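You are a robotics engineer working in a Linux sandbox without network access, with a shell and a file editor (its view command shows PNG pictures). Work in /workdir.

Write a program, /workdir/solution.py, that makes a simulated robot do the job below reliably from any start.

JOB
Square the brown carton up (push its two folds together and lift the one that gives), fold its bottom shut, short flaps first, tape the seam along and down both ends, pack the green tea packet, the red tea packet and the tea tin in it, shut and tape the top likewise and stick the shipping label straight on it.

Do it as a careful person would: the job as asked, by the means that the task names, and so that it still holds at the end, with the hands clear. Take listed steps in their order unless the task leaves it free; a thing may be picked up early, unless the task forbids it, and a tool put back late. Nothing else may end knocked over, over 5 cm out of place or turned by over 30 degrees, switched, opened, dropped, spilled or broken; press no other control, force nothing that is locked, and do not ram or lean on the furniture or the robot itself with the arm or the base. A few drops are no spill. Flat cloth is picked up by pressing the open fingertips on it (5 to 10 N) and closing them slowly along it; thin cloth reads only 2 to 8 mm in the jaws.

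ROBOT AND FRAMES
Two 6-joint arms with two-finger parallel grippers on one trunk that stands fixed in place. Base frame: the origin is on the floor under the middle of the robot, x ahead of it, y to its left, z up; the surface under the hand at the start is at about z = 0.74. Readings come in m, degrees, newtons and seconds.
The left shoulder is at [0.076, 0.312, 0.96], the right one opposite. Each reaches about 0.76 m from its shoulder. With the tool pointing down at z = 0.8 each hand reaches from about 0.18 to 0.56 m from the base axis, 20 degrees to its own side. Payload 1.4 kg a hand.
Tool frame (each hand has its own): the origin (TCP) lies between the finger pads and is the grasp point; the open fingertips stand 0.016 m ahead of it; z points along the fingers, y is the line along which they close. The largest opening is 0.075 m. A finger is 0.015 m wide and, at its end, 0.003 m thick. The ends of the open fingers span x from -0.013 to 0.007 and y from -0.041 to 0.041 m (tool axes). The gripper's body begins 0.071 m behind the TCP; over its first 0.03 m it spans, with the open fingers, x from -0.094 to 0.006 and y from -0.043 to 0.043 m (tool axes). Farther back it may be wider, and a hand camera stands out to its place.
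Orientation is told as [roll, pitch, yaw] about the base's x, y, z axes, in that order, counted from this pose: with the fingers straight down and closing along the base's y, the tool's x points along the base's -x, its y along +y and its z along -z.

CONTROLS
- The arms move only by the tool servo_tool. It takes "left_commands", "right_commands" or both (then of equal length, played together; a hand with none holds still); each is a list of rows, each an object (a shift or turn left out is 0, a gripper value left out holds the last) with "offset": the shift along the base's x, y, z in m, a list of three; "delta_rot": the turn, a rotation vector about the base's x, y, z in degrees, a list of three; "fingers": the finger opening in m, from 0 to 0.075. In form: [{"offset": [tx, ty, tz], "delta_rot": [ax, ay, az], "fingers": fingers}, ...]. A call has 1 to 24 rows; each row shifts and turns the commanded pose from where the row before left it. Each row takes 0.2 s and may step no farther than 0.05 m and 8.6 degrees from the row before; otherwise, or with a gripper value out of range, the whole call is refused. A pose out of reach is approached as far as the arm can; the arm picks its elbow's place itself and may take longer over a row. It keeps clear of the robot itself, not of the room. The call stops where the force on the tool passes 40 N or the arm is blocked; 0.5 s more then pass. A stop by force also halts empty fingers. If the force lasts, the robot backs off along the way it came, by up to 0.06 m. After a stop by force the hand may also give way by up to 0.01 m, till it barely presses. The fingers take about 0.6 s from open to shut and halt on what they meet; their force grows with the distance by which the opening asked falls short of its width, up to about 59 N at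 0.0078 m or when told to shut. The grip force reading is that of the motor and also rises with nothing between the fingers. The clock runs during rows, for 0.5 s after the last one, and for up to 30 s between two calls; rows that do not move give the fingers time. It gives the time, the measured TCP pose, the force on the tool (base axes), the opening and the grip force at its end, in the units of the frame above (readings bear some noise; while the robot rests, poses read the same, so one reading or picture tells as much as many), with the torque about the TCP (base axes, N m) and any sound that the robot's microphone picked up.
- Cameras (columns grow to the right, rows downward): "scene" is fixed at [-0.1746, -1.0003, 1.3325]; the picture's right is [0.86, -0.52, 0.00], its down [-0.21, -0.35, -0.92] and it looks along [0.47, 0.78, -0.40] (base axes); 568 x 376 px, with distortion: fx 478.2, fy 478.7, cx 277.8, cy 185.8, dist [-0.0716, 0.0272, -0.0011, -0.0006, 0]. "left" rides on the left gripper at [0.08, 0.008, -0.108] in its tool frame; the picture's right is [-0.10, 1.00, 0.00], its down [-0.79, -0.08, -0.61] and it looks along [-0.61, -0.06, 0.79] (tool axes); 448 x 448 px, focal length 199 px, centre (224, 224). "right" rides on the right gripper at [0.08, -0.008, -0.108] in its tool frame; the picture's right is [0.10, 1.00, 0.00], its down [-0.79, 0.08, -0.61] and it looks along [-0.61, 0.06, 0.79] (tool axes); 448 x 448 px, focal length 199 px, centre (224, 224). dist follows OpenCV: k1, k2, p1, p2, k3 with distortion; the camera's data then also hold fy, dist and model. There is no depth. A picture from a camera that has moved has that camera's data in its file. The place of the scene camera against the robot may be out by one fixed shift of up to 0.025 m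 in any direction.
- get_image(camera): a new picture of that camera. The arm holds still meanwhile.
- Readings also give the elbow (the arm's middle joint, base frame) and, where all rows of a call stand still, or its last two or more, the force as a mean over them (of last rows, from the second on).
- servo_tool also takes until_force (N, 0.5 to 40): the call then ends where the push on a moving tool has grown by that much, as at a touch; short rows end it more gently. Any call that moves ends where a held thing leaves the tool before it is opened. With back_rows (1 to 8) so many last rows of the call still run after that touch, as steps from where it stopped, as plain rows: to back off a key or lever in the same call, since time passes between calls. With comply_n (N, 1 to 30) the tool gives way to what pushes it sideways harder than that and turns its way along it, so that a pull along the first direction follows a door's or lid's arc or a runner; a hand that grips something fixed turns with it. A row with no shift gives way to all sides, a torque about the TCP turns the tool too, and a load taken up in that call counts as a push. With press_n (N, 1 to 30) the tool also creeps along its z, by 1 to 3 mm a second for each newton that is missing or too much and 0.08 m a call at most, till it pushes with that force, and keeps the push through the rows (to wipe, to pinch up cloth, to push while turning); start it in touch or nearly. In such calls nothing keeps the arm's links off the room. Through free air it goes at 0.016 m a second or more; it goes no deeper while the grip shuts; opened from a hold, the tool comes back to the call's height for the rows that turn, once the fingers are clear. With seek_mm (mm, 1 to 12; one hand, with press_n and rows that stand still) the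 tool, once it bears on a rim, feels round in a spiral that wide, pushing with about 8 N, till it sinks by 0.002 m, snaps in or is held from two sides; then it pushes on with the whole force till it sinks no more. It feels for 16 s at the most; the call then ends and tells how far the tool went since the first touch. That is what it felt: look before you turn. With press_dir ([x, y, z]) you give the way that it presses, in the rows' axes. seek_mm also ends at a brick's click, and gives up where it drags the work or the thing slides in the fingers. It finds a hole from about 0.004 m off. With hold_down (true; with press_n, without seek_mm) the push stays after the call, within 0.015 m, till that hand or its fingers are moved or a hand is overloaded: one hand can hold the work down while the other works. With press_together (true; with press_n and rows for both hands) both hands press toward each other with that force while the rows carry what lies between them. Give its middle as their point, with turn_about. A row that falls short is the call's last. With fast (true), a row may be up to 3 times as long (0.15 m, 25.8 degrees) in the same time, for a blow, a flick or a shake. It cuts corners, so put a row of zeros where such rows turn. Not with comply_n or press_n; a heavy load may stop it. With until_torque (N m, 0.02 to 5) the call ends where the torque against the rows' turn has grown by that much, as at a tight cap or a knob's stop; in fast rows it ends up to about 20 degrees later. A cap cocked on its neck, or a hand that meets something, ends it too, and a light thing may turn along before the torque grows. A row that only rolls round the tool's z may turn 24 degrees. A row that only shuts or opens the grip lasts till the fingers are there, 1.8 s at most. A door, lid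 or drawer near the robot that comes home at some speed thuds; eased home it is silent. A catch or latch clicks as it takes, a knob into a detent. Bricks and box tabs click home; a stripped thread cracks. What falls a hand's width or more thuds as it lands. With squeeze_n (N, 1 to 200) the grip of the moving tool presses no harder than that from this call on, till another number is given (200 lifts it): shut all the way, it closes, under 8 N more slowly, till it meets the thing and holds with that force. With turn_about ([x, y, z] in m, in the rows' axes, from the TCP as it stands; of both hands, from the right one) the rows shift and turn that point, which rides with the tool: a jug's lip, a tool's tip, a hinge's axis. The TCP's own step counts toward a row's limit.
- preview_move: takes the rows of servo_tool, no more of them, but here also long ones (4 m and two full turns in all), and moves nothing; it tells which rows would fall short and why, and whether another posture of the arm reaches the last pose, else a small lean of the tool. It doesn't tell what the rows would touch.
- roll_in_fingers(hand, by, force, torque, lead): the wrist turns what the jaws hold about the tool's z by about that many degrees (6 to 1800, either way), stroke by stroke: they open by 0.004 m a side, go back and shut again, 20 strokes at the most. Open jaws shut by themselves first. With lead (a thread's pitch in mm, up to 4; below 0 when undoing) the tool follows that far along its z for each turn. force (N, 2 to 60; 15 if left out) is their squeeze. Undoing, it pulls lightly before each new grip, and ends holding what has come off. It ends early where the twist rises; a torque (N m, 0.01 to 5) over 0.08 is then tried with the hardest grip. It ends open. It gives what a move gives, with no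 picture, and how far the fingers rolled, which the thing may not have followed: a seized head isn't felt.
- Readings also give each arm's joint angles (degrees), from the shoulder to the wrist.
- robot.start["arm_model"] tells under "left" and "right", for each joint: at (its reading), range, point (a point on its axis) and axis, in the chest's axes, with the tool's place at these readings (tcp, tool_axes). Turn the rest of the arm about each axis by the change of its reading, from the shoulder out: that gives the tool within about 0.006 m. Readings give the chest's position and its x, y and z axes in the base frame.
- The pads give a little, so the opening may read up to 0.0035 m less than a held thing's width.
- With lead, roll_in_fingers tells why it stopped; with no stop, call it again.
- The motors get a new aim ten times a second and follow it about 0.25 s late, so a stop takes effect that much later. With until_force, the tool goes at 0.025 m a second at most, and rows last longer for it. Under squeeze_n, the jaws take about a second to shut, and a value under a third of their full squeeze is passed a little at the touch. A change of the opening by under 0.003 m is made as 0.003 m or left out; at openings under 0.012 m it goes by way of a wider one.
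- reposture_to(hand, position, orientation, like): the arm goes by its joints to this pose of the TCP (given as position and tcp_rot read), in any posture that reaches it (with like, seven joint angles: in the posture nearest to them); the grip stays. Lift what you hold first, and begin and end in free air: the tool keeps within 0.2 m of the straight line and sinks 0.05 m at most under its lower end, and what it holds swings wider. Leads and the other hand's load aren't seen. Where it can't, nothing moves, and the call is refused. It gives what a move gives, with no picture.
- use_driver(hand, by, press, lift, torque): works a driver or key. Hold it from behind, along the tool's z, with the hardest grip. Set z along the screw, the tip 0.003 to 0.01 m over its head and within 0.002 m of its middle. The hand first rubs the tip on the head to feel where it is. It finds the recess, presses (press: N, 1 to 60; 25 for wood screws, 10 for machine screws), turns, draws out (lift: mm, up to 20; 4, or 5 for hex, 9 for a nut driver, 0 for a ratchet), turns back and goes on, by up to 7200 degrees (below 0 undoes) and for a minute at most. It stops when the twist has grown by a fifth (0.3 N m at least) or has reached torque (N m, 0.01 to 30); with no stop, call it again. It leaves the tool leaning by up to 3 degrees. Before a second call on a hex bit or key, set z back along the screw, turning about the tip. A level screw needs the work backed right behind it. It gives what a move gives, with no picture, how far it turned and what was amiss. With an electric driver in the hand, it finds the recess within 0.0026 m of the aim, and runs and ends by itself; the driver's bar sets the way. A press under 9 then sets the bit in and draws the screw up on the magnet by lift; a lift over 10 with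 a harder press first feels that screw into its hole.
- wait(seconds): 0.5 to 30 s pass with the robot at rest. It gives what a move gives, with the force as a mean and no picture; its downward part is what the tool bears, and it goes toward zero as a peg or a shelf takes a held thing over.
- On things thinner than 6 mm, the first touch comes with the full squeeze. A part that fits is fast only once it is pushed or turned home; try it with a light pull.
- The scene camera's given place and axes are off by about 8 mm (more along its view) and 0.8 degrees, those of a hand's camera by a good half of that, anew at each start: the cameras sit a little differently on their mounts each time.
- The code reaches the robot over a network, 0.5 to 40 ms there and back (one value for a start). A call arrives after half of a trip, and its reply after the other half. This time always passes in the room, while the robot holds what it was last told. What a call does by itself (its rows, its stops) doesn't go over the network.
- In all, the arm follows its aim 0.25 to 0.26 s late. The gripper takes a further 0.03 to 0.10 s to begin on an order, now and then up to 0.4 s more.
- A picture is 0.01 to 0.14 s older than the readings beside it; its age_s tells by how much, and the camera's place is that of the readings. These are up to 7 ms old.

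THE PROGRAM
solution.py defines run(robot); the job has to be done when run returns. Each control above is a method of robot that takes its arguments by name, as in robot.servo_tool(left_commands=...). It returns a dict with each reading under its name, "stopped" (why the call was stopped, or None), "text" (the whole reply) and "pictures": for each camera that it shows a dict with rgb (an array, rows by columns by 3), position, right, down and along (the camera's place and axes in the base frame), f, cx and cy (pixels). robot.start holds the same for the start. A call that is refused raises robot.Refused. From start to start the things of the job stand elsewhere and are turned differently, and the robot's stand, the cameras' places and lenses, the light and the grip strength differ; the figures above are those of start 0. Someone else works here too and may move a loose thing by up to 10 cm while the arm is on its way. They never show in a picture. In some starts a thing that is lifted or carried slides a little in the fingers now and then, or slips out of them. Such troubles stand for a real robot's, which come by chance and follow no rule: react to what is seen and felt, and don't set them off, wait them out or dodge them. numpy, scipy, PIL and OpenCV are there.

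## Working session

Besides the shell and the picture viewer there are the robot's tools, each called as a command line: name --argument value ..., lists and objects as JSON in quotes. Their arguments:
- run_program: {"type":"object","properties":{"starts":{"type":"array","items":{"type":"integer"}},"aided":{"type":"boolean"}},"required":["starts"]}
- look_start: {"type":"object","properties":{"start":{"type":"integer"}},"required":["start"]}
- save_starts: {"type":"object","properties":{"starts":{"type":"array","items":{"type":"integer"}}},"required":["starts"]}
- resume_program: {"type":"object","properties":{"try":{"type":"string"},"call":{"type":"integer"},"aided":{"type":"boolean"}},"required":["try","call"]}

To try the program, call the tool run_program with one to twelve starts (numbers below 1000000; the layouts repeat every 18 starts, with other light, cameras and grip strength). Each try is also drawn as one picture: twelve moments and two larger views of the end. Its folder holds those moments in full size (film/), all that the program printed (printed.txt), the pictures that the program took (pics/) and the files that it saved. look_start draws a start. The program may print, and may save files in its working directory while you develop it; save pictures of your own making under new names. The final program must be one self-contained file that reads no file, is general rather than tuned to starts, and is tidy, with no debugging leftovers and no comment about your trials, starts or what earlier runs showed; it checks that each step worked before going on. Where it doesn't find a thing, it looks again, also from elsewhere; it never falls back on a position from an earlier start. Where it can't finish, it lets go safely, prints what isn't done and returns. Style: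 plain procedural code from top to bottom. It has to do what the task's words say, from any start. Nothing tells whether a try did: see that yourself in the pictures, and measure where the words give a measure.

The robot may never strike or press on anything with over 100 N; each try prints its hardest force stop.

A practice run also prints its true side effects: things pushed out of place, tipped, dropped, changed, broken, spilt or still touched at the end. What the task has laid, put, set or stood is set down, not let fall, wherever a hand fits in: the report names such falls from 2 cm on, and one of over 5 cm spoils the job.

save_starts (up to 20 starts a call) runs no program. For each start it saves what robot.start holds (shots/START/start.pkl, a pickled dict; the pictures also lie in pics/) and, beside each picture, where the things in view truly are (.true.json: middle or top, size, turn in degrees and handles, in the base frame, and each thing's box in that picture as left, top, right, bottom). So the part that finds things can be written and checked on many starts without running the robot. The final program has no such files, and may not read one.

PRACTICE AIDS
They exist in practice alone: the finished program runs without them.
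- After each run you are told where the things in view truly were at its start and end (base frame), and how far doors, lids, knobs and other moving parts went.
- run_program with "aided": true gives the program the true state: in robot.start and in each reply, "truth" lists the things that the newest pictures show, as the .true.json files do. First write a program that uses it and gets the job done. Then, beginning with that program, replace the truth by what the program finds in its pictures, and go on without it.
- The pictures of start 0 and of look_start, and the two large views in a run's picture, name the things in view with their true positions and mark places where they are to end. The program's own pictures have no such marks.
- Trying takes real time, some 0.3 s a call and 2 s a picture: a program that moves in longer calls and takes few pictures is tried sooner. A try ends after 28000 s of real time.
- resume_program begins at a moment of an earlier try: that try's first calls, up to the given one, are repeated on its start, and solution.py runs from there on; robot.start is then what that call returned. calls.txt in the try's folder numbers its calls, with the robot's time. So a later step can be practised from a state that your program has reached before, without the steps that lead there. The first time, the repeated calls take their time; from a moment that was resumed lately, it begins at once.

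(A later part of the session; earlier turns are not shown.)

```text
truly, at the start (base frame, m): tea packet middle [0.428, 0.192, 0.768], turned -88.0 degrees; brown carton inside top [0.468, -0.144, 0.818], turned -85.0 degrees; tea packet middle [0.433, 0.03, 0.768], turned -88.0 degrees; tea tin middle [0.431, 0.111, 0.768], turned -88.0 degrees; shipping label middle [0.6, 0.116, 0.823], turned -88.0 degrees; brown carton left bottom flap middle [0.425, -0.117, 0.748], turned to 0.0 degrees (shut 90.0, open 0.0); brown carton front bottom flap middle [0.424, -0.147, 0.742], turned to 0.0 degrees (shut 90.0, open 0.0); brown carton left wall middle [0.509, -0.11, 0.748], turned to 2.0 degrees (shut 90.0, open 0.0); brown carton back bottom flap middle [0.437, -0.297, 0.751], turned to 0.0 degrees (shut 90.0, open 0.0); brown carton right bottom flap middle [0.443, -0.326, 0.744], turned to -0.0 degrees (shut 90.0, open 0.0); brown carton back wall middle [0.525, -0.289, 0.751], turned to 178.0 degrees (shut 90.0, open 0.0); brown carton left top flap middle [0.594, -0.102, 0.748], turned to 0.0 degrees (shut 90.0, open 0.0); brown carton front top flap middle [0.601, -0.132, 0.742], turned to 0.0 degrees (shut 90.0, open 0.0); brown carton right wall middle [0.528, -0.319, 0.744], turned to 2.0 degrees (shut 90.0, open 0.0); tea towel middle [0.529, 0.346, 0.768], its own corners [[0.537, 0.445, 0.749], [0.637, 0.402, 0.745], [0.593, 0.346, 0.775], [0.413, 0.354, 0.745]], 17% lying open; parts board middle [0.53, 0.114, 0.744], turned -88.0 degrees
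truly, at the end (base frame, m): brown carton middle [0.509, -0.198, 0.792], turned -57.0 degrees; shipping label middle [0.468, -0.229, 0.845], turned -147.0 degrees; brown carton back top flap middle [0.416, -0.266, 0.843], turned to 90.1 degrees (shut 90.0, open 0.0); brown carton right top flap middle [0.483, -0.301, 0.839], turned to 90.0 degrees (shut 90.0, open 0.0); brown carton back wall middle [0.384, -0.286, 0.792], turned to 92.5 degrees (shut 90.0, open 0.0); brown carton left top flap middle [0.411, -0.183, 0.839], turned to 90.0 degrees (shut 90.0, open 0.0); brown carton front top flap middle [0.477, -0.218, 0.843], turned to 90.3 degrees (shut 90.0, open 0.0); brown carton right wall middle [0.504, -0.332, 0.792], turned to 87.5 degrees (shut 90.0, open 0.0); brown carton left wall middle [0.389, -0.152, 0.792], turned to 87.5 degrees (shut 90.0, open 0.0); brown carton back bottom flap middle [0.416, -0.266, 0.742], turned to 90.0 degrees (shut 90.0, open 0.0); tea towel middle [0.529, 0.346, 0.768], its own corners [[0.537, 0.445, 0.749], [0.637, 0.402, 0.745], [0.593, 0.346, 0.775], [0.413, 0.354, 0.745]], 17% lying open; washing tub middle [0.546, 0.365, 0.77], turned -90.0 degrees; red tape gun middle [0.517, -0.543, 0.777], turned 7.0 degrees
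truly, parts that move: brown carton left bottom flap turns from 90 (shut) to 0 (open) degrees: 0 at the start, 0 to 137.7 on the way, 89.7 at the end; brown carton front bottom flap turns from 90 (shut) to 0 (open) degrees: 0 at the start, -2 to 90.6 on the way, 90 at the end; brown carton left wall turns from 90 (shut) to 0 (open) degrees: 2 at the start, 2 to 135.1 on the way, 87.5 at the end; brown carton back bottom flap turns from 90 (shut) to 0 (open) degrees: 0 at the start, -3.2 to 90.3 on the way, 90 at the end; brown carton right bottom flap turns from 90 (shut) to 0 (open) degrees: -0 at the start, -0 to 134.3 on the way, 89.7 at the end; brown carton back wall turns from 90 (shut) to 0 (open) degrees: 178 at the start, 45 to 178 on the way, 92.5 at the end; brown carton left top flap turns from 90 (shut) to 0 (open) degrees: 0 at the start, 0 to 131 on the way, 90 at the end; brown carton front top flap turns from 90 (shut) to 0 (open) degrees: 0 at the start, -3.1 to 90.3 on the way, 90.3 at the end
Could not pack the tea tin: the fingers missed the tea tin.
Could not tape the top: the tape does not run in one piece from the near end.

start 120: the program ran to its end; ended at 1360 s after 898 calls; force stops 0; side effects: none; picture: runs/080_start120/film.png
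truly, at the start (base frame, m): brown carton middle [0.446, -0.209, 0.742], turned -84.0 degrees; tea packet middle [0.32, 0.141, 0.768], turned -86.0 degrees; brown carton inside top [0.401, -0.213, 0.818], turned -84.0 degrees; tea packet middle [0.33, -0.021, 0.768], turned -86.0 degrees; tea tin middle [0.325, 0.06, 0.768], turned -86.0 degrees; shipping label middle [0.495, 0.07, 0.823], turned -86.0 degrees; parts board middle [0.425, 0.066, 0.744], turned -86.0 degrees; brown carton left bottom flap middle [0.358, -0.187, 0.748], turned to 0.0 degrees (shut 90.0, open 0.0); label feeder middle [0.521, 0.072, 0.785], turned -86.0 degrees; brown carton front bottom flap middle [0.357, -0.218, 0.742], turned to 0.0 degrees (shut 90.0, open 0.0); brown carton left wall middle [0.442, -0.179, 0.748], turned to 2.0 degrees (shut 90.0, open 0.0); tea towel middle [0.429, 0.296, 0.768], its own corners [[0.437, 0.395, 0.749], [0.537, 0.352, 0.745], [0.493, 0.296, 0.775], [0.313, 0.304, 0.745]], 17% lying open; brown carton back bottom flap middle [0.373, -0.367, 0.751], turned to 0.0 degrees (shut 90.0, open 0.0); washing tub middle [0.446, 0.315, 0.77], turned -90.0 degrees; brown carton left top flap middle [0.527, -0.17, 0.748], turned to 0.0 degrees (shut 90.0, open 0.0); brown carton right bottom flap middle [0.38, -0.396, 0.744], turned to -0.0 degrees (shut 90.0, open 0.0)
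truly, at the end (base frame, m): brown carton middle [0.492, -0.195, 0.792], turned -58.0 degrees; shipping label middle [0.453, -0.222, 0.845], turned -150.0 degrees; brown carton back top flap middle [0.396, -0.259, 0.843], turned to 90.1 degrees (shut 90.0, open 0.0); brown carton right top flap middle [0.463, -0.296, 0.839], turned to 89.8 degrees (shut 90.0, open 0.0); brown carton back wall middle [0.364, -0.279, 0.792], turned to 91.4 degrees (shut 90.0, open 0.0); brown carton left top flap middle [0.393, -0.178, 0.839], turned to 89.8 degrees (shut 90.0, open 0.0); brown carton front top flap middle [0.46, -0.215, 0.843], turned to 90.1 degrees (shut 90.0, open 0.0); brown carton right wall middle [0.484, -0.328, 0.792], turned to 88.6 degrees (shut 90.0, open 0.0); tea towel middle [0.429, 0.296, 0.768], its own corners [[0.437, 0.395, 0.749], [0.537, 0.352, 0.745], [0.493, 0.296, 0.775], [0.313, 0.304, 0.745]], 17% lying open; washing tub middle [0.446, 0.315, 0.77], turned -90.0 degrees; brown carton back bottom flap middle [0.396, -0.259, 0.742], turned to 90.0 degrees (shut 90.0, open 0.0); brown carton left wall middle [0.372, -0.146, 0.792], turned to 88.6 degrees (shut 90.0, open 0.0); red tape gun middle [0.446, -0.588, 0.777], turned 2.0 degrees; parts board middle [0.456, -0.599, 0.744], turned -90.0 degrees
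truly, parts that move: brown carton left bottom flap turns from 90 (shut) to 0 (open) degrees: 0 at the start, 0 to 133.9 on the way, 89.7 at the end; brown carton front bottom flap turns from 90 (shut) to 0 (open) degrees: 0 at the start, 0 to 90.8 on the way, 90 at the end; brown carton left wall turns from 90 (shut) to 0 (open) degrees: 2 at the start, 2 to 135.1 on the way, 88.6 at the end; brown carton back bottom flap turns from 90 (shut) to 0 (open) degrees: 0 at the start, -2.8 to 90.3 on the way, 90 at the end; brown carton left top flap turns from 90 (shut) to 0 (open) degrees: 0 at the start, -1.5 to 132.1 on the way, 89.8 at the end; brown carton right bottom flap turns from 90 (shut) to 0 (open) degrees: -0 at the start, -0 to 133.8 on the way, 89.7 at the end; brown carton back wall turns from 90 (shut) to 0 (open) degrees: 178 at the start, 45 to 178 on the way, 91.4 at the end; brown carton front top flap turns from 90 (shut) to 0 (open) degrees: 0 at the start, -2.8 to 90.3 on the way, 90.1 at the end

start 122: the program ran to its end; ended at 1383 s after 920 calls; force stops 0; side effects: none; picture: runs/080_start122/film.png
truly, at the start (base frame, m): tea packet middle [0.445, 0.182, 0.768], turned -92.0 degrees; brown carton inside top [0.486, -0.147, 0.818], turned -87.0 degrees; tea packet middle [0.438, 0.021, 0.768], turned -92.0 degrees; tea tin middle [0.441, 0.102, 0.768], turned -92.0 degrees; shipping label middle [0.611, 0.095, 0.823], turned -92.0 degrees; brown carton left bottom flap middle [0.444, -0.118, 0.748], turned to 0.0 degrees (shut 90.0, open 0.0); brown carton front bottom flap middle [0.442, -0.149, 0.742], turned to 0.0 degrees (shut 90.0, open 0.0); brown carton left wall middle [0.529, -0.114, 0.748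], turned to 2.0 degrees (shut 90.0, open 0.0); brown carton back bottom flap middle [0.449, -0.298, 0.751], turned to 0.0 degrees (shut 90.0, open 0.0); brown carton right bottom flap middle [0.454, -0.328, 0.744], turned to -0.0 degrees (shut 90.0, open 0.0); parts board middle [0.541, 0.098, 0.744], turned -92.0 degrees; brown carton back wall middle [0.538, -0.294, 0.751], turned to 178.0 degrees (shut 90.0, open 0.0); brown carton left top flap middle [0.614, -0.11, 0.748], turned to 0.0 degrees (shut 90.0, open 0.0); brown carton front top flap middle [0.619, -0.14, 0.742], turned to 0.0 degrees (shut 90.0, open 0.0); tea towel middle [0.529, 0.346, 0.768], its own corners [[0.537, 0.445, 0.749], [0.637, 0.403, 0.745], [0.593, 0.346, 0.775], [0.413, 0.354, 0.745]], 17% lying open; brown carton right wall middle [0.539, -0.325, 0.744], turned to 2.0 degrees (shut 90.0, open 0.0)
truly, at the end (base frame, m): brown carton middle [0.508, -0.194, 0.792], turned -58.0 degrees; shipping label middle [0.466, -0.219, 0.845], turned -147.0 degrees; brown carton back top flap middle [0.411, -0.257, 0.843], turned to 90.3 degrees (shut 90.0, open 0.0); brown carton right top flap middle [0.479, -0.294, 0.839], turned to 90.0 degrees (shut 90.0, open 0.0); brown carton back wall middle [0.378, -0.277, 0.792], turned to 91.0 degrees (shut 90.0, open 0.0); brown carton left top flap middle [0.407, -0.177, 0.839], turned to 90.0 degrees (shut 90.0, open 0.0); brown carton front top flap middle [0.475, -0.214, 0.843], turned to 90.3 degrees (shut 90.0, open 0.0); brown carton right wall middle [0.499, -0.327, 0.792], turned to 89.0 degrees (shut 90.0, open 0.0); tea towel middle [0.529, 0.346, 0.768], its own corners [[0.537, 0.445, 0.749], [0.637, 0.403, 0.745], [0.593, 0.346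, 0.775], [0.413, 0.354, 0.745]], 17% lying open; brown carton left wall middle [0.387, -0.145, 0.792], turned to 89.0 degrees (shut 90.0, open 0.0); brown carton back bottom flap middle [0.411, -0.257, 0.742], turned to 90.0 degrees (shut 90.0, open 0.0); washing tub middle [0.546, 0.365, 0.77], turned -90.0 degrees; red tape gun middle [0.534, -0.543, 0.777], turned -2.0 degrees
truly, parts that move: brown carton left bottom flap turns from 90 (shut) to 0 (open) degrees: 0 at the start, 0 to 135.1 on the way, 89.7 at the end; brown carton front bottom flap turns from 90 (shut) to 0 (open) degrees: 0 at the start, -1.2 to 90.6 on the way, 90 at the end; brown carton left wall turns from 90 (shut) to 0 (open) degrees: 2 at the start, 2 to 135.1 on the way, 89 at the end; brown carton back bottom flap turns from 90 (shut) to 0 (open) degrees: 0 at the start, -3.8 to 90.3 on the way, 90 at the end; brown carton right bottom flap turns from 90 (shut) to 0 (open) degrees: -0 at the start, -0 to 131.8 on the way, 89.7 at the end; brown carton back wall turns from 90 (shut) to 0 (open) degrees: 178 at the start, 45 to 178 on the way, 91 at the end; brown carton left top flap turns from 90 (shut) to 0 (open) degrees: 0 at the start, -1.5 to 132.1 on the way, 90 at the end; brown carton front top flap turns from 90 (shut) to 0 (open) degrees: 0 at the start, -5.5 to 90.3 on the way, 90.3 at the end
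Could not turn the carton upright: the arm was stopped: a row fell short.

start 123: the program ran to its end; ended at 1379 s after 934 calls; force stops 0; side effects: none; picture: runs/080_start123/film.png
truly, at the start (base frame, m): brown carton middle [0.423, -0.164, 0.742], turned -79.0 degrees; tea packet middle [0.324, 0.198, 0.768], turned -91.0 degrees; brown carton inside top [0.379, -0.173, 0.818], turned -79.0 degrees; tea packet middle [0.322, 0.036, 0.768], turned -91.0 degrees; tea tin middle [0.323, 0.117, 0.768], turned -91.0 degrees; shipping label middle [0.493, 0.115, 0.823], turned -91.0 degrees; parts board middle [0.423, 0.116, 0.744], turned -91.0 degrees; brown carton left bottom flap middle [0.333, -0.151, 0.748], turned to 0.0 degrees (shut 90.0, open 0.0); brown carton front bottom flap middle [0.335, -0.182, 0.742], turned to 0.0 degrees (shut 90.0, open 0.0); label feeder middle [0.519, 0.115, 0.785], turned -91.0 degrees; brown carton left wall middle [0.417, -0.135, 0.748], turned to 2.0 degrees (shut 90.0, open 0.0); tea towel middle [0.429, 0.346, 0.768], its own corners [[0.437, 0.445, 0.749], [0.537, 0.403, 0.745], [0.493, 0.346, 0.775], [0.313, 0.354, 0.745]], 17% lying open; brown carton back bottom flap middle [0.365, -0.329, 0.751], turned to 0.0 degrees (shut 90.0, open 0.0); brown carton left top flap middle [0.5, -0.118, 0.748], turned to 0.0 degrees (shut 90.0, open 0.0); washing tub middle [0.446, 0.365, 0.77], turned -90.0 degrees; brown carton front top flap middle [0.51, -0.147, 0.742], turned to 0.0 degrees (shut 90.0, open 0.0)
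truly, at the end (base frame, m): brown carton middle [0.489, -0.188, 0.792], turned -58.0 degrees; shipping label middle [0.45, -0.217, 0.845], turned -148.0 degrees; brown carton back top flap middle [0.393, -0.252, 0.843], turned to 90.1 degrees (shut 90.0, open 0.0); brown carton right top flap middle [0.46, -0.289, 0.839], turned to 89.8 degrees (shut 90.0, open 0.0); brown carton back wall middle [0.361, -0.272, 0.792], turned to 91.8 degrees (shut 90.0, open 0.0); brown carton left top flap middle [0.39, -0.171, 0.839], turned to 89.8 degrees (shut 90.0, open 0.0); brown carton front top flap middle [0.457, -0.208, 0.843], turned to 90.1 degrees (shut 90.0, open 0.0); tea towel middle [0.429, 0.346, 0.768], its own corners [[0.437, 0.445, 0.749], [0.537, 0.403, 0.745], [0.493, 0.346, 0.775], [0.313, 0.354, 0.745]], 17% lying open; brown carton right wall middle [0.481, -0.321, 0.792], turned to 88.2 degrees (shut 90.0, open 0.0); washing tub middle [0.446, 0.365, 0.77], turned -90.0 degrees; brown carton back bottom flap middle [0.393, -0.252, 0.742], turned to 90.0 degrees (shut 90.0, open 0.0); brown carton left wall middle [0.369, -0.139, 0.792], turned to 88.2 degrees (shut 90.0, open 0.0); red tape gun middle [0.439, -0.546, 0.777], turned 5.0 degrees; parts board middle [0.453, -0.555, 0.744], turned -86.0 degrees; parts board middle [0.423, 0.116, 0.744], turned -91.0 degrees; label feeder middle [0.519, 0.115, 0.785], turned -91.0 degrees
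truly, parts that move: brown carton left bottom flap turns from 90 (shut) to 0 (open) degrees: 0 at the start, 0 to 135.6 on the way, 89.7 at the end; brown carton front bottom flap turns from 90 (shut) to 0 (open) degrees: 0 at the start, 0 to 90.6 on the way, 90 at the end; brown carton left wall turns from 90 (shut) to 0 (open) degrees: 2 at the start, 2 to 135.1 on the way, 88.2 at the end; brown carton back bottom flap turns from 90 (shut) to 0 (open) degrees: 0 at the start, -4 to 90.3 on the way, 90 at the end; brown carton left top flap turns from 90 (shut) to 0 (open) degrees: 0 at the start, -1.6 to 131.9 on the way, 89.8 at the end; brown carton front top flap turns from 90 (shut) to 0 (open) degrees: 0 at the start, -3.3 to 90.3 on the way, 90.1 at the end; brown carton back wall turns from 90 (shut) to 0 (open) degrees: 178 at the start, 45 to 178 on the way, 91.8 at the end; brown carton right bottom flap turns from 90 (shut) to 0 (open) degrees: -0 at the start, -0 to 132.7 on the way, 89.7 at the end

start 124: the program ran to its end; ended at 1333 s after 890 calls; force stops 0; side effects: none; picture: runs/080_start124/film.png
truly, at the start (base frame, m): brown carton middle [0.395, -0.126, 0.742], turned -87.0 degrees; tea packet middle [0.328, 0.244, 0.768], turned -87.0 degrees; brown carton inside top [0.35, -0.129, 0.818], turned -87.0 degrees; tea packet middle [0.337, 0.083, 0.768], turned -87.0 degrees; tea tin middle [0.332, 0.163, 0.768], turned -87.0 degrees; shipping label middle [0.502, 0.173, 0.823], turned -87.0 degrees; brown carton left bottom flap middle [0.308, -0.101, 0.748], turned to 0.0 degrees (shut 90.0, open 0.0); brown carton front bottom flap middle [0.306, -0.132, 0.742], turned to 0.0 degrees (shut 90.0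, open 0.0); brown carton left wall middle [0.393, -0.096, 0.748], turned to 2.0 degrees (shut 90.0, open 0.0); parts board middle [0.432, 0.169, 0.744], turned -87.0 degrees; label feeder middle [0.528, 0.175, 0.785], turned -87.0 degrees; brown carton left top flap middle [0.478, -0.091, 0.748], turned to 0.0 degrees (shut 90.0, open 0.0); brown carton back bottom flap middle [0.315, -0.281, 0.751], turned to 0.0 degrees (shut 90.0, open 0.0); brown carton front top flap middle [0.483, -0.121, 0.742], turned to 0.0 degrees (shut 90.0, open 0.0); brown carton back wall middle [0.404, -0.276, 0.751], turned to 178.0 degrees (shut 90.0, open 0.0); brown carton right bottom flap middle [0.321, -0.311, 0.744], turned to -0.0 degrees (shut 90.0, open 0.0)
truly, at the end (base frame, m): brown carton middle [0.502, -0.197, 0.792], turned -54.0 degrees; shipping label middle [0.463, -0.226, 0.845], turned -144.0 degrees; brown carton back top flap middle [0.41, -0.267, 0.843], turned to 90.1 degrees (shut 90.0, open 0.0); brown carton right top flap middle [0.481, -0.299, 0.839], turned to 90.0 degrees (shut 90.0, open 0.0); brown carton back wall middle [0.379, -0.29, 0.792], turned to 90.8 degrees (shut 90.0, open 0.0); brown carton left top flap middle [0.401, -0.188, 0.839], turned to 90.0 degrees (shut 90.0, open 0.0); brown carton front top flap middle [0.471, -0.22, 0.843], turned to 90.3 degrees (shut 90.0, open 0.0); tea towel middle [0.429, 0.396, 0.768], its own corners [[0.437, 0.495, 0.749], [0.537, 0.452, 0.745], [0.493, 0.396, 0.775], [0.313, 0.404, 0.745]], 17% lying open; brown carton right wall middle [0.504, -0.33, 0.792], turned to 89.2 degrees (shut 90.0, open 0.0); washing tub middle [0.446, 0.415, 0.77], turned -90.0 degrees; brown carton left wall middle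 [0.378, -0.157, 0.792], turned to 89.2 degrees (shut 90.0, open 0.0); red tape gun middle [0.427, -0.506, 0.777], turned 3.0 degrees; brown carton back bottom flap middle [0.41, -0.267, 0.742], turned to 90.0 degrees (shut 90.0, open 0.0); parts board middle [0.435, -0.508, 0.744], turned -85.0 degrees; parts board middle [0.433, 0.169, 0.744], turned -87.0 degrees; label feeder middle [0.529, 0.175, 0.785], turned -87.0 degrees
truly, parts that move: brown carton left bottom flap turns from 90 (shut) to 0 (open) degrees: 0 at the start, 0 to 133.1 on the way, 89.7 at the end; brown carton front bottom flap turns from 90 (shut) to 0 (open) degrees: 0 at the start, 0 to 90.5 on the way, 90 at the end; brown carton left wall turns from 90 (shut) to 0 (open) degrees: 2 at the start, 2 to 135.1 on the way, 89.2 at the end; brown carton left top flap turns from 90 (shut) to 0 (open) degrees: 0 at the start, -0.9 to 131 on the way, 90 at the end; brown carton back bottom flap turns from 90 (shut) to 0 (open) degrees: 0 at the start, -3.9 to 90.3 on the way, 90 at the end; brown carton front top flap turns from 90 (shut) to 0 (open) degrees: 0 at the start, -2.8 to 90.3 on the way, 90.3 at the end; brown carton back wall turns from 90 (shut) to 0 (open) degrees: 178 at the start, 45 to 178 on the way, 90.8 at the end; brown carton right bottom flap turns from 90 (shut) to 0 (open) degrees: -0 at the start, -0 to 132.7 on the way, 89.7 at the end
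Could not tape the top: the arm was stopped: a row fell short.

start 125: the program ran to its end; ended at 1347 s after 897 calls; force stops 0; side effects: none; picture: runs/080_start125/film.png
truly, at the start (base frame, m): brown carton middle [0.445, -0.109, 0.742], turned -101.0 degrees; tea packet middle [0.337, 0.245, 0.768], turned -95.0 degrees; brown carton inside top [0.402, -0.101, 0.818], turned -101.0 degrees; tea packet middle [0.322, 0.084, 0.768], turned -95.0 degrees; tea tin middle [0.33, 0.165, 0.768], turned -95.0 degrees; shipping label middle [0.499, 0.149, 0.823], turned -95.0 degrees; parts board middle [0.429, 0.155, 0.744], turned -95.0 degrees; label feeder middle [0.525, 0.146, 0.785], turned -95.0 degrees; brown carton left bottom flap middle [0.368, -0.064, 0.748], turned to 0.0 degrees (shut 90.0, open 0.0); brown carton front bottom flap middle [0.358, -0.092, 0.742], turned to 0.0 degrees (shut 90.0, open 0.0); tea towel middle [0.429, 0.396, 0.768], its own corners [[0.437, 0.495, 0.749], [0.537, 0.453, 0.745], [0.493, 0.396, 0.775], [0.313, 0.404, 0.745]], 17% lying open; brown carton back bottom flap middle [0.33, -0.24, 0.751], turned to 0.0 degrees (shut 90.0, open 0.0); brown carton left wall middle [0.451, -0.079, 0.748], turned to 2.0 degrees (shut 90.0, open 0.0); washing tub middle [0.446, 0.415, 0.77], turned -90.0 degrees; brown carton right bottom flap middle [0.329, -0.27, 0.744], turned to -0.0 degrees (shut 90.0, open 0.0); brown carton back wall middle [0.418, -0.256, 0.751], turned to 178.0 degrees (shut 90.0, open 0.0)
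truly, at the end (base frame, m): brown carton middle [0.484, -0.183, 0.792], turned -58.0 degrees; shipping label middle [0.447, -0.215, 0.845], turned -148.0 degrees; brown carton back top flap middle [0.389, -0.249, 0.843], turned to 90.2 degrees (shut 90.0, open 0.0); brown carton right top flap middle [0.455, -0.285, 0.839], turned to 89.9 degrees (shut 90.0, open 0.0); brown carton back wall middle [0.356, -0.269, 0.792], turned to 92.3 degrees (shut 90.0, open 0.0); brown carton front top flap middle [0.451, -0.203, 0.843], turned to 90.2 degrees (shut 90.0, open 0.0); brown carton left top flap middle [0.385, -0.167, 0.839], turned to 89.9 degrees (shut 90.0, open 0.0); brown carton right wall middle [0.476, -0.317, 0.792], turned to 87.7 degrees (shut 90.0, open 0.0); tea towel middle [0.429, 0.396, 0.768], its own corners [[0.437, 0.495, 0.749], [0.537, 0.453, 0.745], [0.493, 0.396, 0.775], [0.313, 0.404, 0.745]], 17% lying open; red tape gun middle [0.424, -0.495, 0.777], turned -4.0 degrees; washing tub middle [0.446, 0.415, 0.77], turned -90.0 degrees; brown carton back bottom flap middle [0.389, -0.249, 0.742], turned to 90.0 degrees (shut 90.0, open 0.0); brown carton left wall middle [0.364, -0.135, 0.792], turned to 87.7 degrees (shut 90.0, open 0.0); parts board middle [0.436, -0.502, 0.744], turned -93.0 degrees; parts board middle [0.43, 0.155, 0.744], turned -95.0 degrees; label feeder middle [0.525, 0.147, 0.785], turned -96.0 degrees
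truly, parts that move: brown carton left bottom flap turns from 90 (shut) to 0 (open) degrees: 0 at the start, -0.5 to 134.5 on the way, 89.7 at the end; brown carton front bottom flap turns from 90 (shut) to 0 (open) degrees: 0 at the start, 0 to 90.6 on the way, 90 at the end; brown carton back bottom flap turns from 90 (shut) to 0 (open) degrees: 0 at the start, -1.8 to 90.3 on the way, 90 at the end; brown carton left wall turns from 90 (shut) to 0 (open) degrees: 2 at the start, 2 to 135.1 on the way, 87.7 at the end; brown carton right bottom flap turns from 90 (shut) to 0 (open) degrees: -0 at the start, -0.3 to 131.6 on the way, 89.7 at the end; brown carton back wall turns from 90 (shut) to 0 (open) degrees: 178 at the start, 45 to 178 on the way, 92.3 at the end; brown carton right wall turns from 90 (shut) to 0 (open) degrees: 2 at the start, 2 to 135.1 on the way, 87.7 at the end; brown carton left top flap turns from 90 (shut) to 0 (open) degrees: 0 at the start, -1.5 to 131 on the way, 89.9 at the end
```

```bash
cd /workdir && cp dev/main.py dev/main_080.py && ls runs/080_start112 runs/080_start112/film && ls runs/080_start112/pics | tail -40 && tail -80 runs/080_start112/calls.txt | cut -c1-220
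```

```text
runs/080_start112:
calls.txt
film
film.png
pics
printed.txt
solution.py

runs/080_start112/film:
00_0s.png
01_107s.png
02_240s.png
03_455s.png
04_546s.png
05_740s.png
06_839s.png
07_878s.png
08_912s.png
09_964s.png
10_1007s.png
11_1047s.png
686_right.json
686_right.png
690_scene.json
690_scene.png
691_left.json
691_left.png
692_right.json
692_right.png
695_right.json
695_right.png
698_scene.json
698_scene.png
699_left.json
699_left.png
700_right.json
700_right.png
703_right.json
703_right.png
706_scene.json
706_scene.png
707_left.json
707_left.png
708_right.json
708_right.png
722_scene.json
722_scene.png
723_left.json
723_left.png
724_right.json
724_right.png
726_scene.json
726_scene.png
727_left.json
727_left.png
728_right.json
728_right.png
731_right.json
731_right.png
734_left.json
734_left.png
622 952.8 s get_image
623 952.8 s get_image
624 954.4 s wait
625 954.4 s get_image
626 954.4 s get_image
627 956.2 s wait
628 956.2 s get_image
629 956.2 s get_image
630 962.3 s servo_tool
631 963.2 s servo_tool
632 964.2 s wait
633 964.2 s get_image
634 964.3 s get_image
635 965.9 s servo_tool
636 966.6 s servo_tool
637 967.3 s servo_tool
638 968.0 s servo_tool
639 968.9 s servo_tool
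640 969.9 s servo_tool
641 970.8 s servo_tool
642 973.7 s servo_tool
643 975.0 s servo_tool
644 976.9 s servo_tool
645 980.7 s servo_tool
646 981.7 s wait
647 981.7 s get_image
648 981.8 s get_image
649 983.5 s wait
650 983.5 s get_image
651 983.5 s get_image
652 992.5 s servo_tool
653 997.3 s servo_tool
654 998.3 s wait
655 998.3 s get_image
656 998.3 s get_image
657 998.3 s get_image
658 1002.6 s servo_tool
659 1003.6 s wait
660 1003.6 s get_image
661 1005.7 s servo_tool
662 1006.8 s wait
663 1006.8 s get_image
664 1006.8 s get_image
665 1006.8 s get_image
666 1009.6 s servo_tool
667 1010.6 s wait
668 1010.6 s get_image
669 1012.4 s servo_tool
670 1013.4 s wait
671 1013.4 s get_image
672 1013.5 s get_image
673 1013.5 s get_image
674 1015.3 s servo_tool
675 1016.0 s servo_tool
676 1016.7 s servo_tool
677 1017.4 s servo_tool
678 1018.3 s servo_tool
679 1019.2 s servo_tool
680 1020.1 s servo_tool
681 1023.5 s servo_tool
682 1024.8 s servo_tool
683 1026.3 s servo_tool
684 1027.8 s servo_tool
685 1029.3 s servo_tool
686 1030.3 s wait
687 1030.3 s get_image
688 1030.4 s get_image
689 1030.4 s get_image
690 1032.3 s wait
691 1032.3 s get_image
692 1032.3 s get_image
693 1032.3 s get_image
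694 1034.1 s servo_tool
695 1035.1 s wait
696 1035.1 s get_image
697 1038.0 s servo_tool
698 1039.0 s wait
699 1039.0 s get_image
700 1043.4 s servo_tool
701 1046.6 s servo_tool
```

View /workdir/runs/080_start112/film.png

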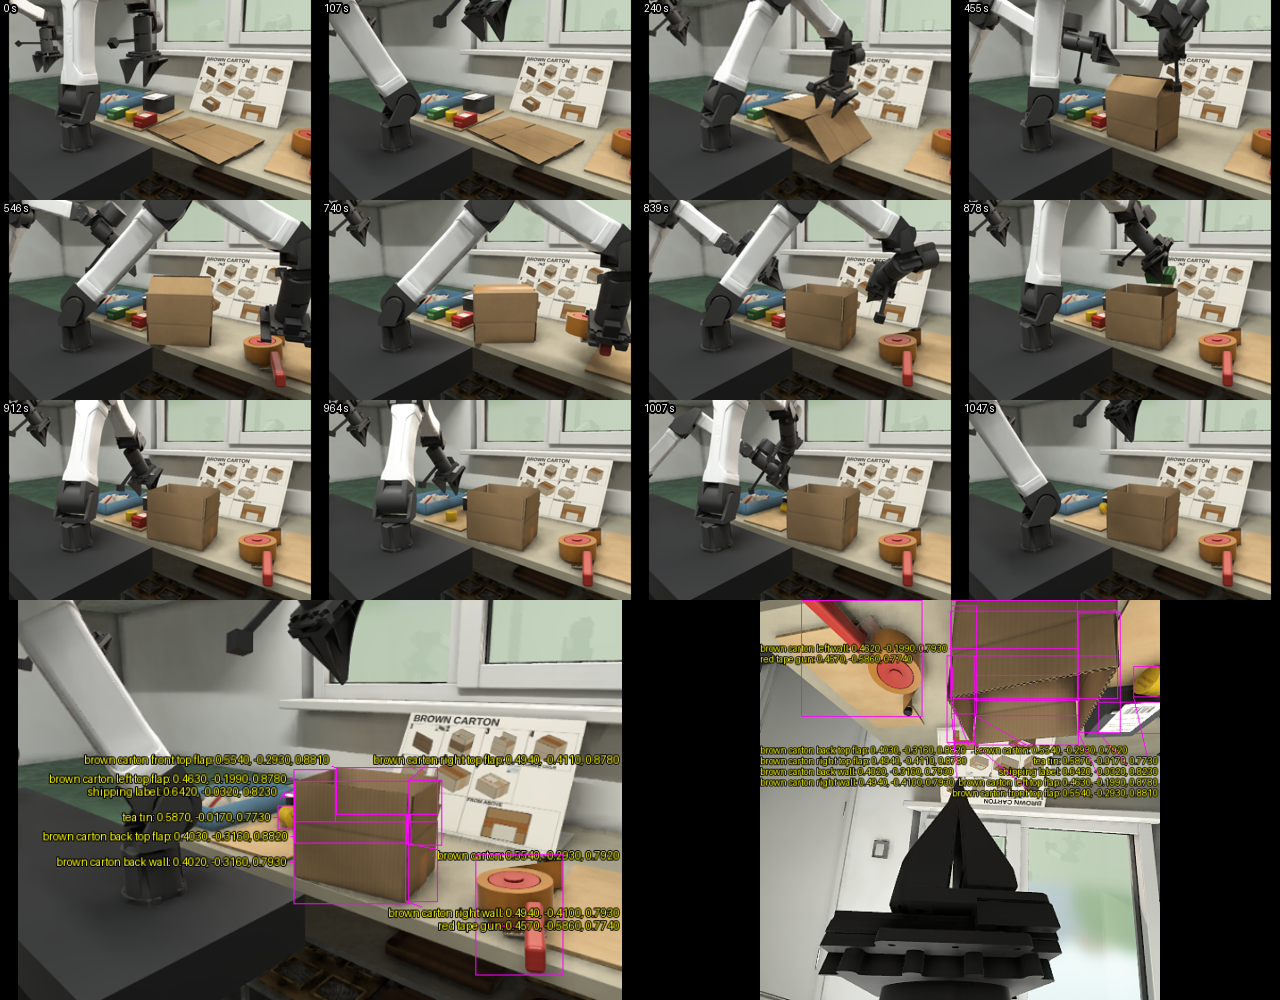

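```bash
cd /workdir && cat src/8b_pack.py
```

```text
# ---------------------------------------------------------------- packing

PACKING_YAW = 100


def in_carton(name):
    centre, along, across = carton_axes()
    offset = S.things[name][:3] - centre
    return abs(offset @ along) < LENGTH / 2 and abs(offset @ across) < WIDTH / 2


def margin(name, state, others):
    """How far a thing in this state would be from the others."""
    points = outline(solids_of(name, state))[0]
    return clearance(np.c_[points, np.zeros(len(points))], [s for other in others if other != name for s in solids_of(other)]).min()


def packing_tool(name):
    """The slanted grip with which the hand and its camera fit between the carton's ends."""
    return gripping(np.array([0, 0, 0.026] if name == "tea tin" else [0.017, 0, 0.02]), pointing(35, 0, 0))


def best_turn(hand, name, state, tool):
    """The cost of taking a thing in this state, and by which of its turns that look alike."""
    return min((adapt([{hand: over(state + yaw * np.eye(6)[YAW], rise, 0.07)} for rise in (0, 0.1)], {hand: []}, {hand: tool}, [name])[0], yaw)
               for yaw in range(0, 360, 20 if name == "tea tin" else 180))


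def set_within_reach(name):
    """The left hand sets a thing down beside the carton, where the right one can take it."""
    tools = [gripping(np.array([0, 0, 0.011 + tilt / 5500]), pointing(tilt, 0, 0)) for tilt in (28, 40, 48, 16, 4)]
    tool = S.tool["left"] if S.carried else min(tools, key=lambda tool: max(best_turn("left", name, S.things[name], tool)[0], 4))
    spots = [np.r_[x, S.left_end - y, TABLE, 0, 0, yaw] for x in np.arange(S.near + 0.035, S.far - 0.08, 0.02)
             for y in (0.01, 0.03, 0.045, 0.06, 0.08) for yaw in ((0,) if name == "tea tin" else (-25, -10))]
    spots = [spot for spot in spots if margin(name, spot, S.things) > 0.007]
    if not spots:
        raise Trouble(f"there is no room for the {name}")
    spot = min(spots, key=lambda spot: best_turn("left", name, spot, tool)[0] + best_turn("right", name, spot, packing_tool(name))[0]
               - 50 * min(margin(name, spot, S.things), 0.03))
    spot[YAW] += best_turn("left", name, spot, tool)[1]
    if not S.carried:
        take("left", name, tool, [12 * Y], 15, best_turn("left", name, S.things[name], tool)[1], [spot])
        move(dict(left=shifted("left", 0.07 * Z)), step=0.012)
    set_down("left", spot)
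    park("left")


def slot(name, end, far):
    """The state of a thing in one end of the carton: at its far side, leaning off that, or upright before that place."""
    centre, along, across = carton_axes()
    side, lean = (0.042, 19) if far else (-0.02, 0)
    place = centre + end * (0.069 if name == "tea tin" else 0.0535) * along + side * across - (SHORT_HINGE - CARD / 2) * Z
    return np.r_[place, -end * lean, 0, heading(end * along)]


def lowering(name, end, far):
    state = slot(name, end, far)
    above, inside, down = (over(state, rise) for rise in (0.205, 0.11, 0.002 + 0.00045 * abs(state[ROLL])))
    return [dict(right=aim) for aim in (above._replace(axes=turn(-10 * Y) @ above.axes), inside, down)]


def put_in(name):
    """Takes a thing and sets it down in a free slot, first in those at the far side."""
    if "right" not in S.carried:
        if S.carried or best_turn("right", name, S.things[name], packing_tool(name))[0] > 12:
            set_within_reach(name)
        take("right", name, packing_tool(name), [], 20, best_turn("right", name, S.things[name], packing_tool(name))[1])
        move(dict(right=shifted("right", 0.08 * Z)), step=0.012)
    free = [(end, far) for end in (-1, 1) for far in (True, False) if (end, far) not in S.slots]
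    end, far = sorted(free, key=lambda place: adapt(lowering(name, *place), {"right": []})[0] - 60 * place[1])[S.attempt // 2]
    above, inside, down = approach(lambda: lowering(name, end, far), {"right": []})
    move(above)
    settle("right")
    creep("right", inside["right"])
    creep("right", down["right"], 0.015, 0.012)
    let_go("right", GRIPPED[name] + 0.008, slot(name, end, far))
    S.slots.append((end, far))
    S.bias["right"] *= 0.5
    move(inside, above, step=0.015)


def pack(name):
    if not S.carried:
        bring(S.packing_spot, PACKING_YAW)
        look(name, within=0.008)
    if S.carried or not in_carton(name):
        put_in(name)
        look(name, within=0.005)
    if not in_carton(name):
        raise Trouble(f"the {name} is not in the carton")
    del S.things[name]


# ---------------------------------------------------------------- labelling

DABS = ((0.043, 0.024), (0.043, -0.024), (0, -0.024), (0, 0.024), (-0.043, 0.024), (-0.043, -0.024))


def peeling(back, rise, opening=None):
    """The label is so far back from and above its place on the feeder."""
    state = S.things["feeder"]
    return {S.holder: Aim(state[:3] + axes_of(state) @ [-back, 0, 0.073 + rise], axes_of(state), 0 * Z, opening)}


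def label_place():
    centre, along, across = carton_axes()
    return np.r_[centre + 0.03 * across + (LONG_HINGE + CARD) * Z, 0, 0, heading(-SIDES[S.holder] * along)]


def laying(ahead, rise):
    """The label's held end is so far ahead of and above its place on the carton. Held from the side, it hangs askew."""
    aim = over(label_place(), rise)
    return {S.holder: aim._replace(point=aim.point + aim.axes @ [ahead, -0.25 * rise * (S.holder == "right"), 0])}


def dabbing(hand, x, y, rise, press=0):
    """A hand's shut fingertips are over this point of the label."""
    state, (tilt, twist) = label_place(), (30, 73) if hand == "right" else (45, 175)
    axes = pointing(tilt, S.things["carton"][YAW] - twist, 0)
    return {hand: Aim(state[:3] + axes_of(state) @ [x, y, rise], axes, -press * Z, 0)}


def fetch_label():
    """Takes the label by its free end: from the front, or from the side where the feeder faces away."""
    def plan():
        return [peeling(0.06, 0.03, 0.03), peeling(0.04, 0, 0.03), peeling(0, 0, 0.03), peeling(0.08, 0.04, 0), peeling(0.11, 0.12)]

    look("feeder", within=0.008)
    facing = abs(wrap(S.things["feeder"][YAW])) < 90
    S.holder, tip, toward = ("left", np.array([-0.043, 0, 0]), 0) if facing else ("right", np.array([-0.05, 0.019, 0]), -100)
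    moments, leeway = plan() + [laying(0.018, 0.11), laying(0, 0.015)], {S.holder: [4 * X] if facing else [3 * Z]}
    _, tools = min((adapt(moments, leeway, {S.holder: gripping(tip, pointing(66, toward, roll))}) for roll in (90, -90)), key=lambda pair: pair[0])
    _, before, at, *away = approach(plan, {S.holder: []}, "feeder", tools)
    move(before)
    settle(S.holder)
    creep(S.holder, at[S.holder])
    S.things["label"] = state_of(*at[S.holder][:2])
    hold(S.holder, "label", 200, 0.7)
    move(away[0], step=0.004)
    move(away[1], step=0.01)


def label_on_feeder():
    label = solids_of("feeder")[1]
    view = glance("left", label.centre, 0.25)
    points = label.centre + 0.5 * rim(label.half, False)[:, :3] @ label.axes.T
    return pixel(colour_map(view, "white"), project(view, points)).mean() > 0.4


def lay_label():
    """Lays the label's free end down, and presses it with the other hand while the holding one lets go."""
    other = OTHER[S.holder]
    approach(lambda: [laying(0.018, 0.11) | dabbing(other, 0.1, 0, 0.1), laying(0, 0.015) | dabbing(other, 0.02, 0, 0)],
             {S.holder: [], other: ANY_WAY})
    move(laying(0.018, 0.085), step=0.01)
    settle(S.holder)
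    move(*[laying(*stage) for stage in ((0.018, 0.065), (0.015, 0.05), (0.008, 0.035), (0.003, 0.022), (0, 0.014))], step=0.005)
    move(dabbing(other, 0.025, 0, 0.025))
    settle(other)
    move(dabbing(other, 0.02, 0, 0, 8), step=0.006)
    let_go(S.holder, 0.012, label_place())
    move(laying(-0.048, 0.024), step=0.004)
    move(laying(-0.1, 0.08), step=0.01)
    park(S.holder)
    move(dabbing(other, 0.02, 0, 0.015), step=0.008)


def dab_label():
    """The right hand dabs the label on, from its free end to the one that was held."""
    turn_hands([dabbing("right", x, y, 0) for x, y in DABS], {"right": ANY_WAY})
    if S.holder == "right":
        move(dict(left=shifted("left", 0.04 * Z)), step=0.012)
        park("left")
        travel(dabbing("right", 0.02, 0, 0.05))
        settle("right")
    for x, y in DABS:
        move(dabbing("right", x, y, 0.012))
        move(*[dabbing("right", x, y, *stage) for stage in ((0, 6), (0, 6), (0.012, 0))], step=0.006)
    withdraw(["right"], 0.1)


def stick_label():
    if not S.carried and (not S.attempt or label_on_feeder()):
        S.things.pop("label", None)
        fetch_label()
    if S.carried:
        lay_label()
        dab_label()
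    if "label" not in S.things:
        raise Trouble("the label was not found")
    look("label")
    miss = S.things["label"] - label_place()
    if np.linalg.norm(miss[:3]) > 0.025 or abs(wrap(miss[YAW], 180)) > 6:
        raise Trouble("the label is not straight on the carton")
```

```bash
cd /workdir && ls runs/080_start112/pics | grep png | awk -F_ '$1>=640' | tr '\n' ' '; cat dev/mont.py
```

```text
657_scene.png 658_right.png 660_scene.png 661_right.png 663_scene.png 664_right.png 668_scene.png 669_right.png 682_scene.png 683_right.png 685_scene.png 686_right.png 690_scene.png 691_left.png 692_right.png 695_right.png 698_scene.png 699_left.png 700_right.png 703_right.png 706_scene.png 707_left.png 708_right.png 722_scene.png 723_left.png 724_right.png 726_scene.png 727_left.png 728_right.png 731_right.png 734_left.png import sys,cv2,glob,numpy as np,os
# mont.py run pattern [cols] [scale] [x0 y0 x1 y1] ; pattern may be comma list of indexes
run=sorted(glob.glob(f'/workdir/runs/{sys.argv[1]}*'))[-1]
fs=[]
for pat in sys.argv[2].split(','):
    fs+=sorted(glob.glob(f'{run}/{pat}' if '/' in pat or pat.endswith('g') else f'{run}/pics/{pat}*.png'))
cols=int(sys.argv[3]) if len(sys.argv)>3 else 3
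sc=float(sys.argv[4]) if len(sys.argv)>4 else 1
ims=[]
for f in fs:
    im=cv2.imread(f)
    if len(sys.argv)>5:
        x0,y0,x1,y1=map(int,sys.argv[5:9]); im=im[y0:y1,x0:x1]
    im=cv2.resize(im,None,fx=sc,fy=sc,interpolation=cv2.INTER_CUBIC if sc>1 else cv2.INTER_AREA)
    cv2.putText(im,os.path.basename(f)[:-4],(3,14),0,0.5,(0,255,255),1)
    ims.append(im)
H=max(i.shape[0] for i in ims);W=max(i.shape[1] for i in ims)
rows=(len(ims)+cols-1)//cols
M=np.zeros((rows*H,cols*W,3),np.uint8)
for k,i in enumerate(ims): M[k//cols*H:k//cols*H+i.shape[0],k%cols*W:k%cols*W+i.shape[1]]=i
cv2.imwrite('/workdir/pics/a.png',M); print(len(ims),M.shape)
```

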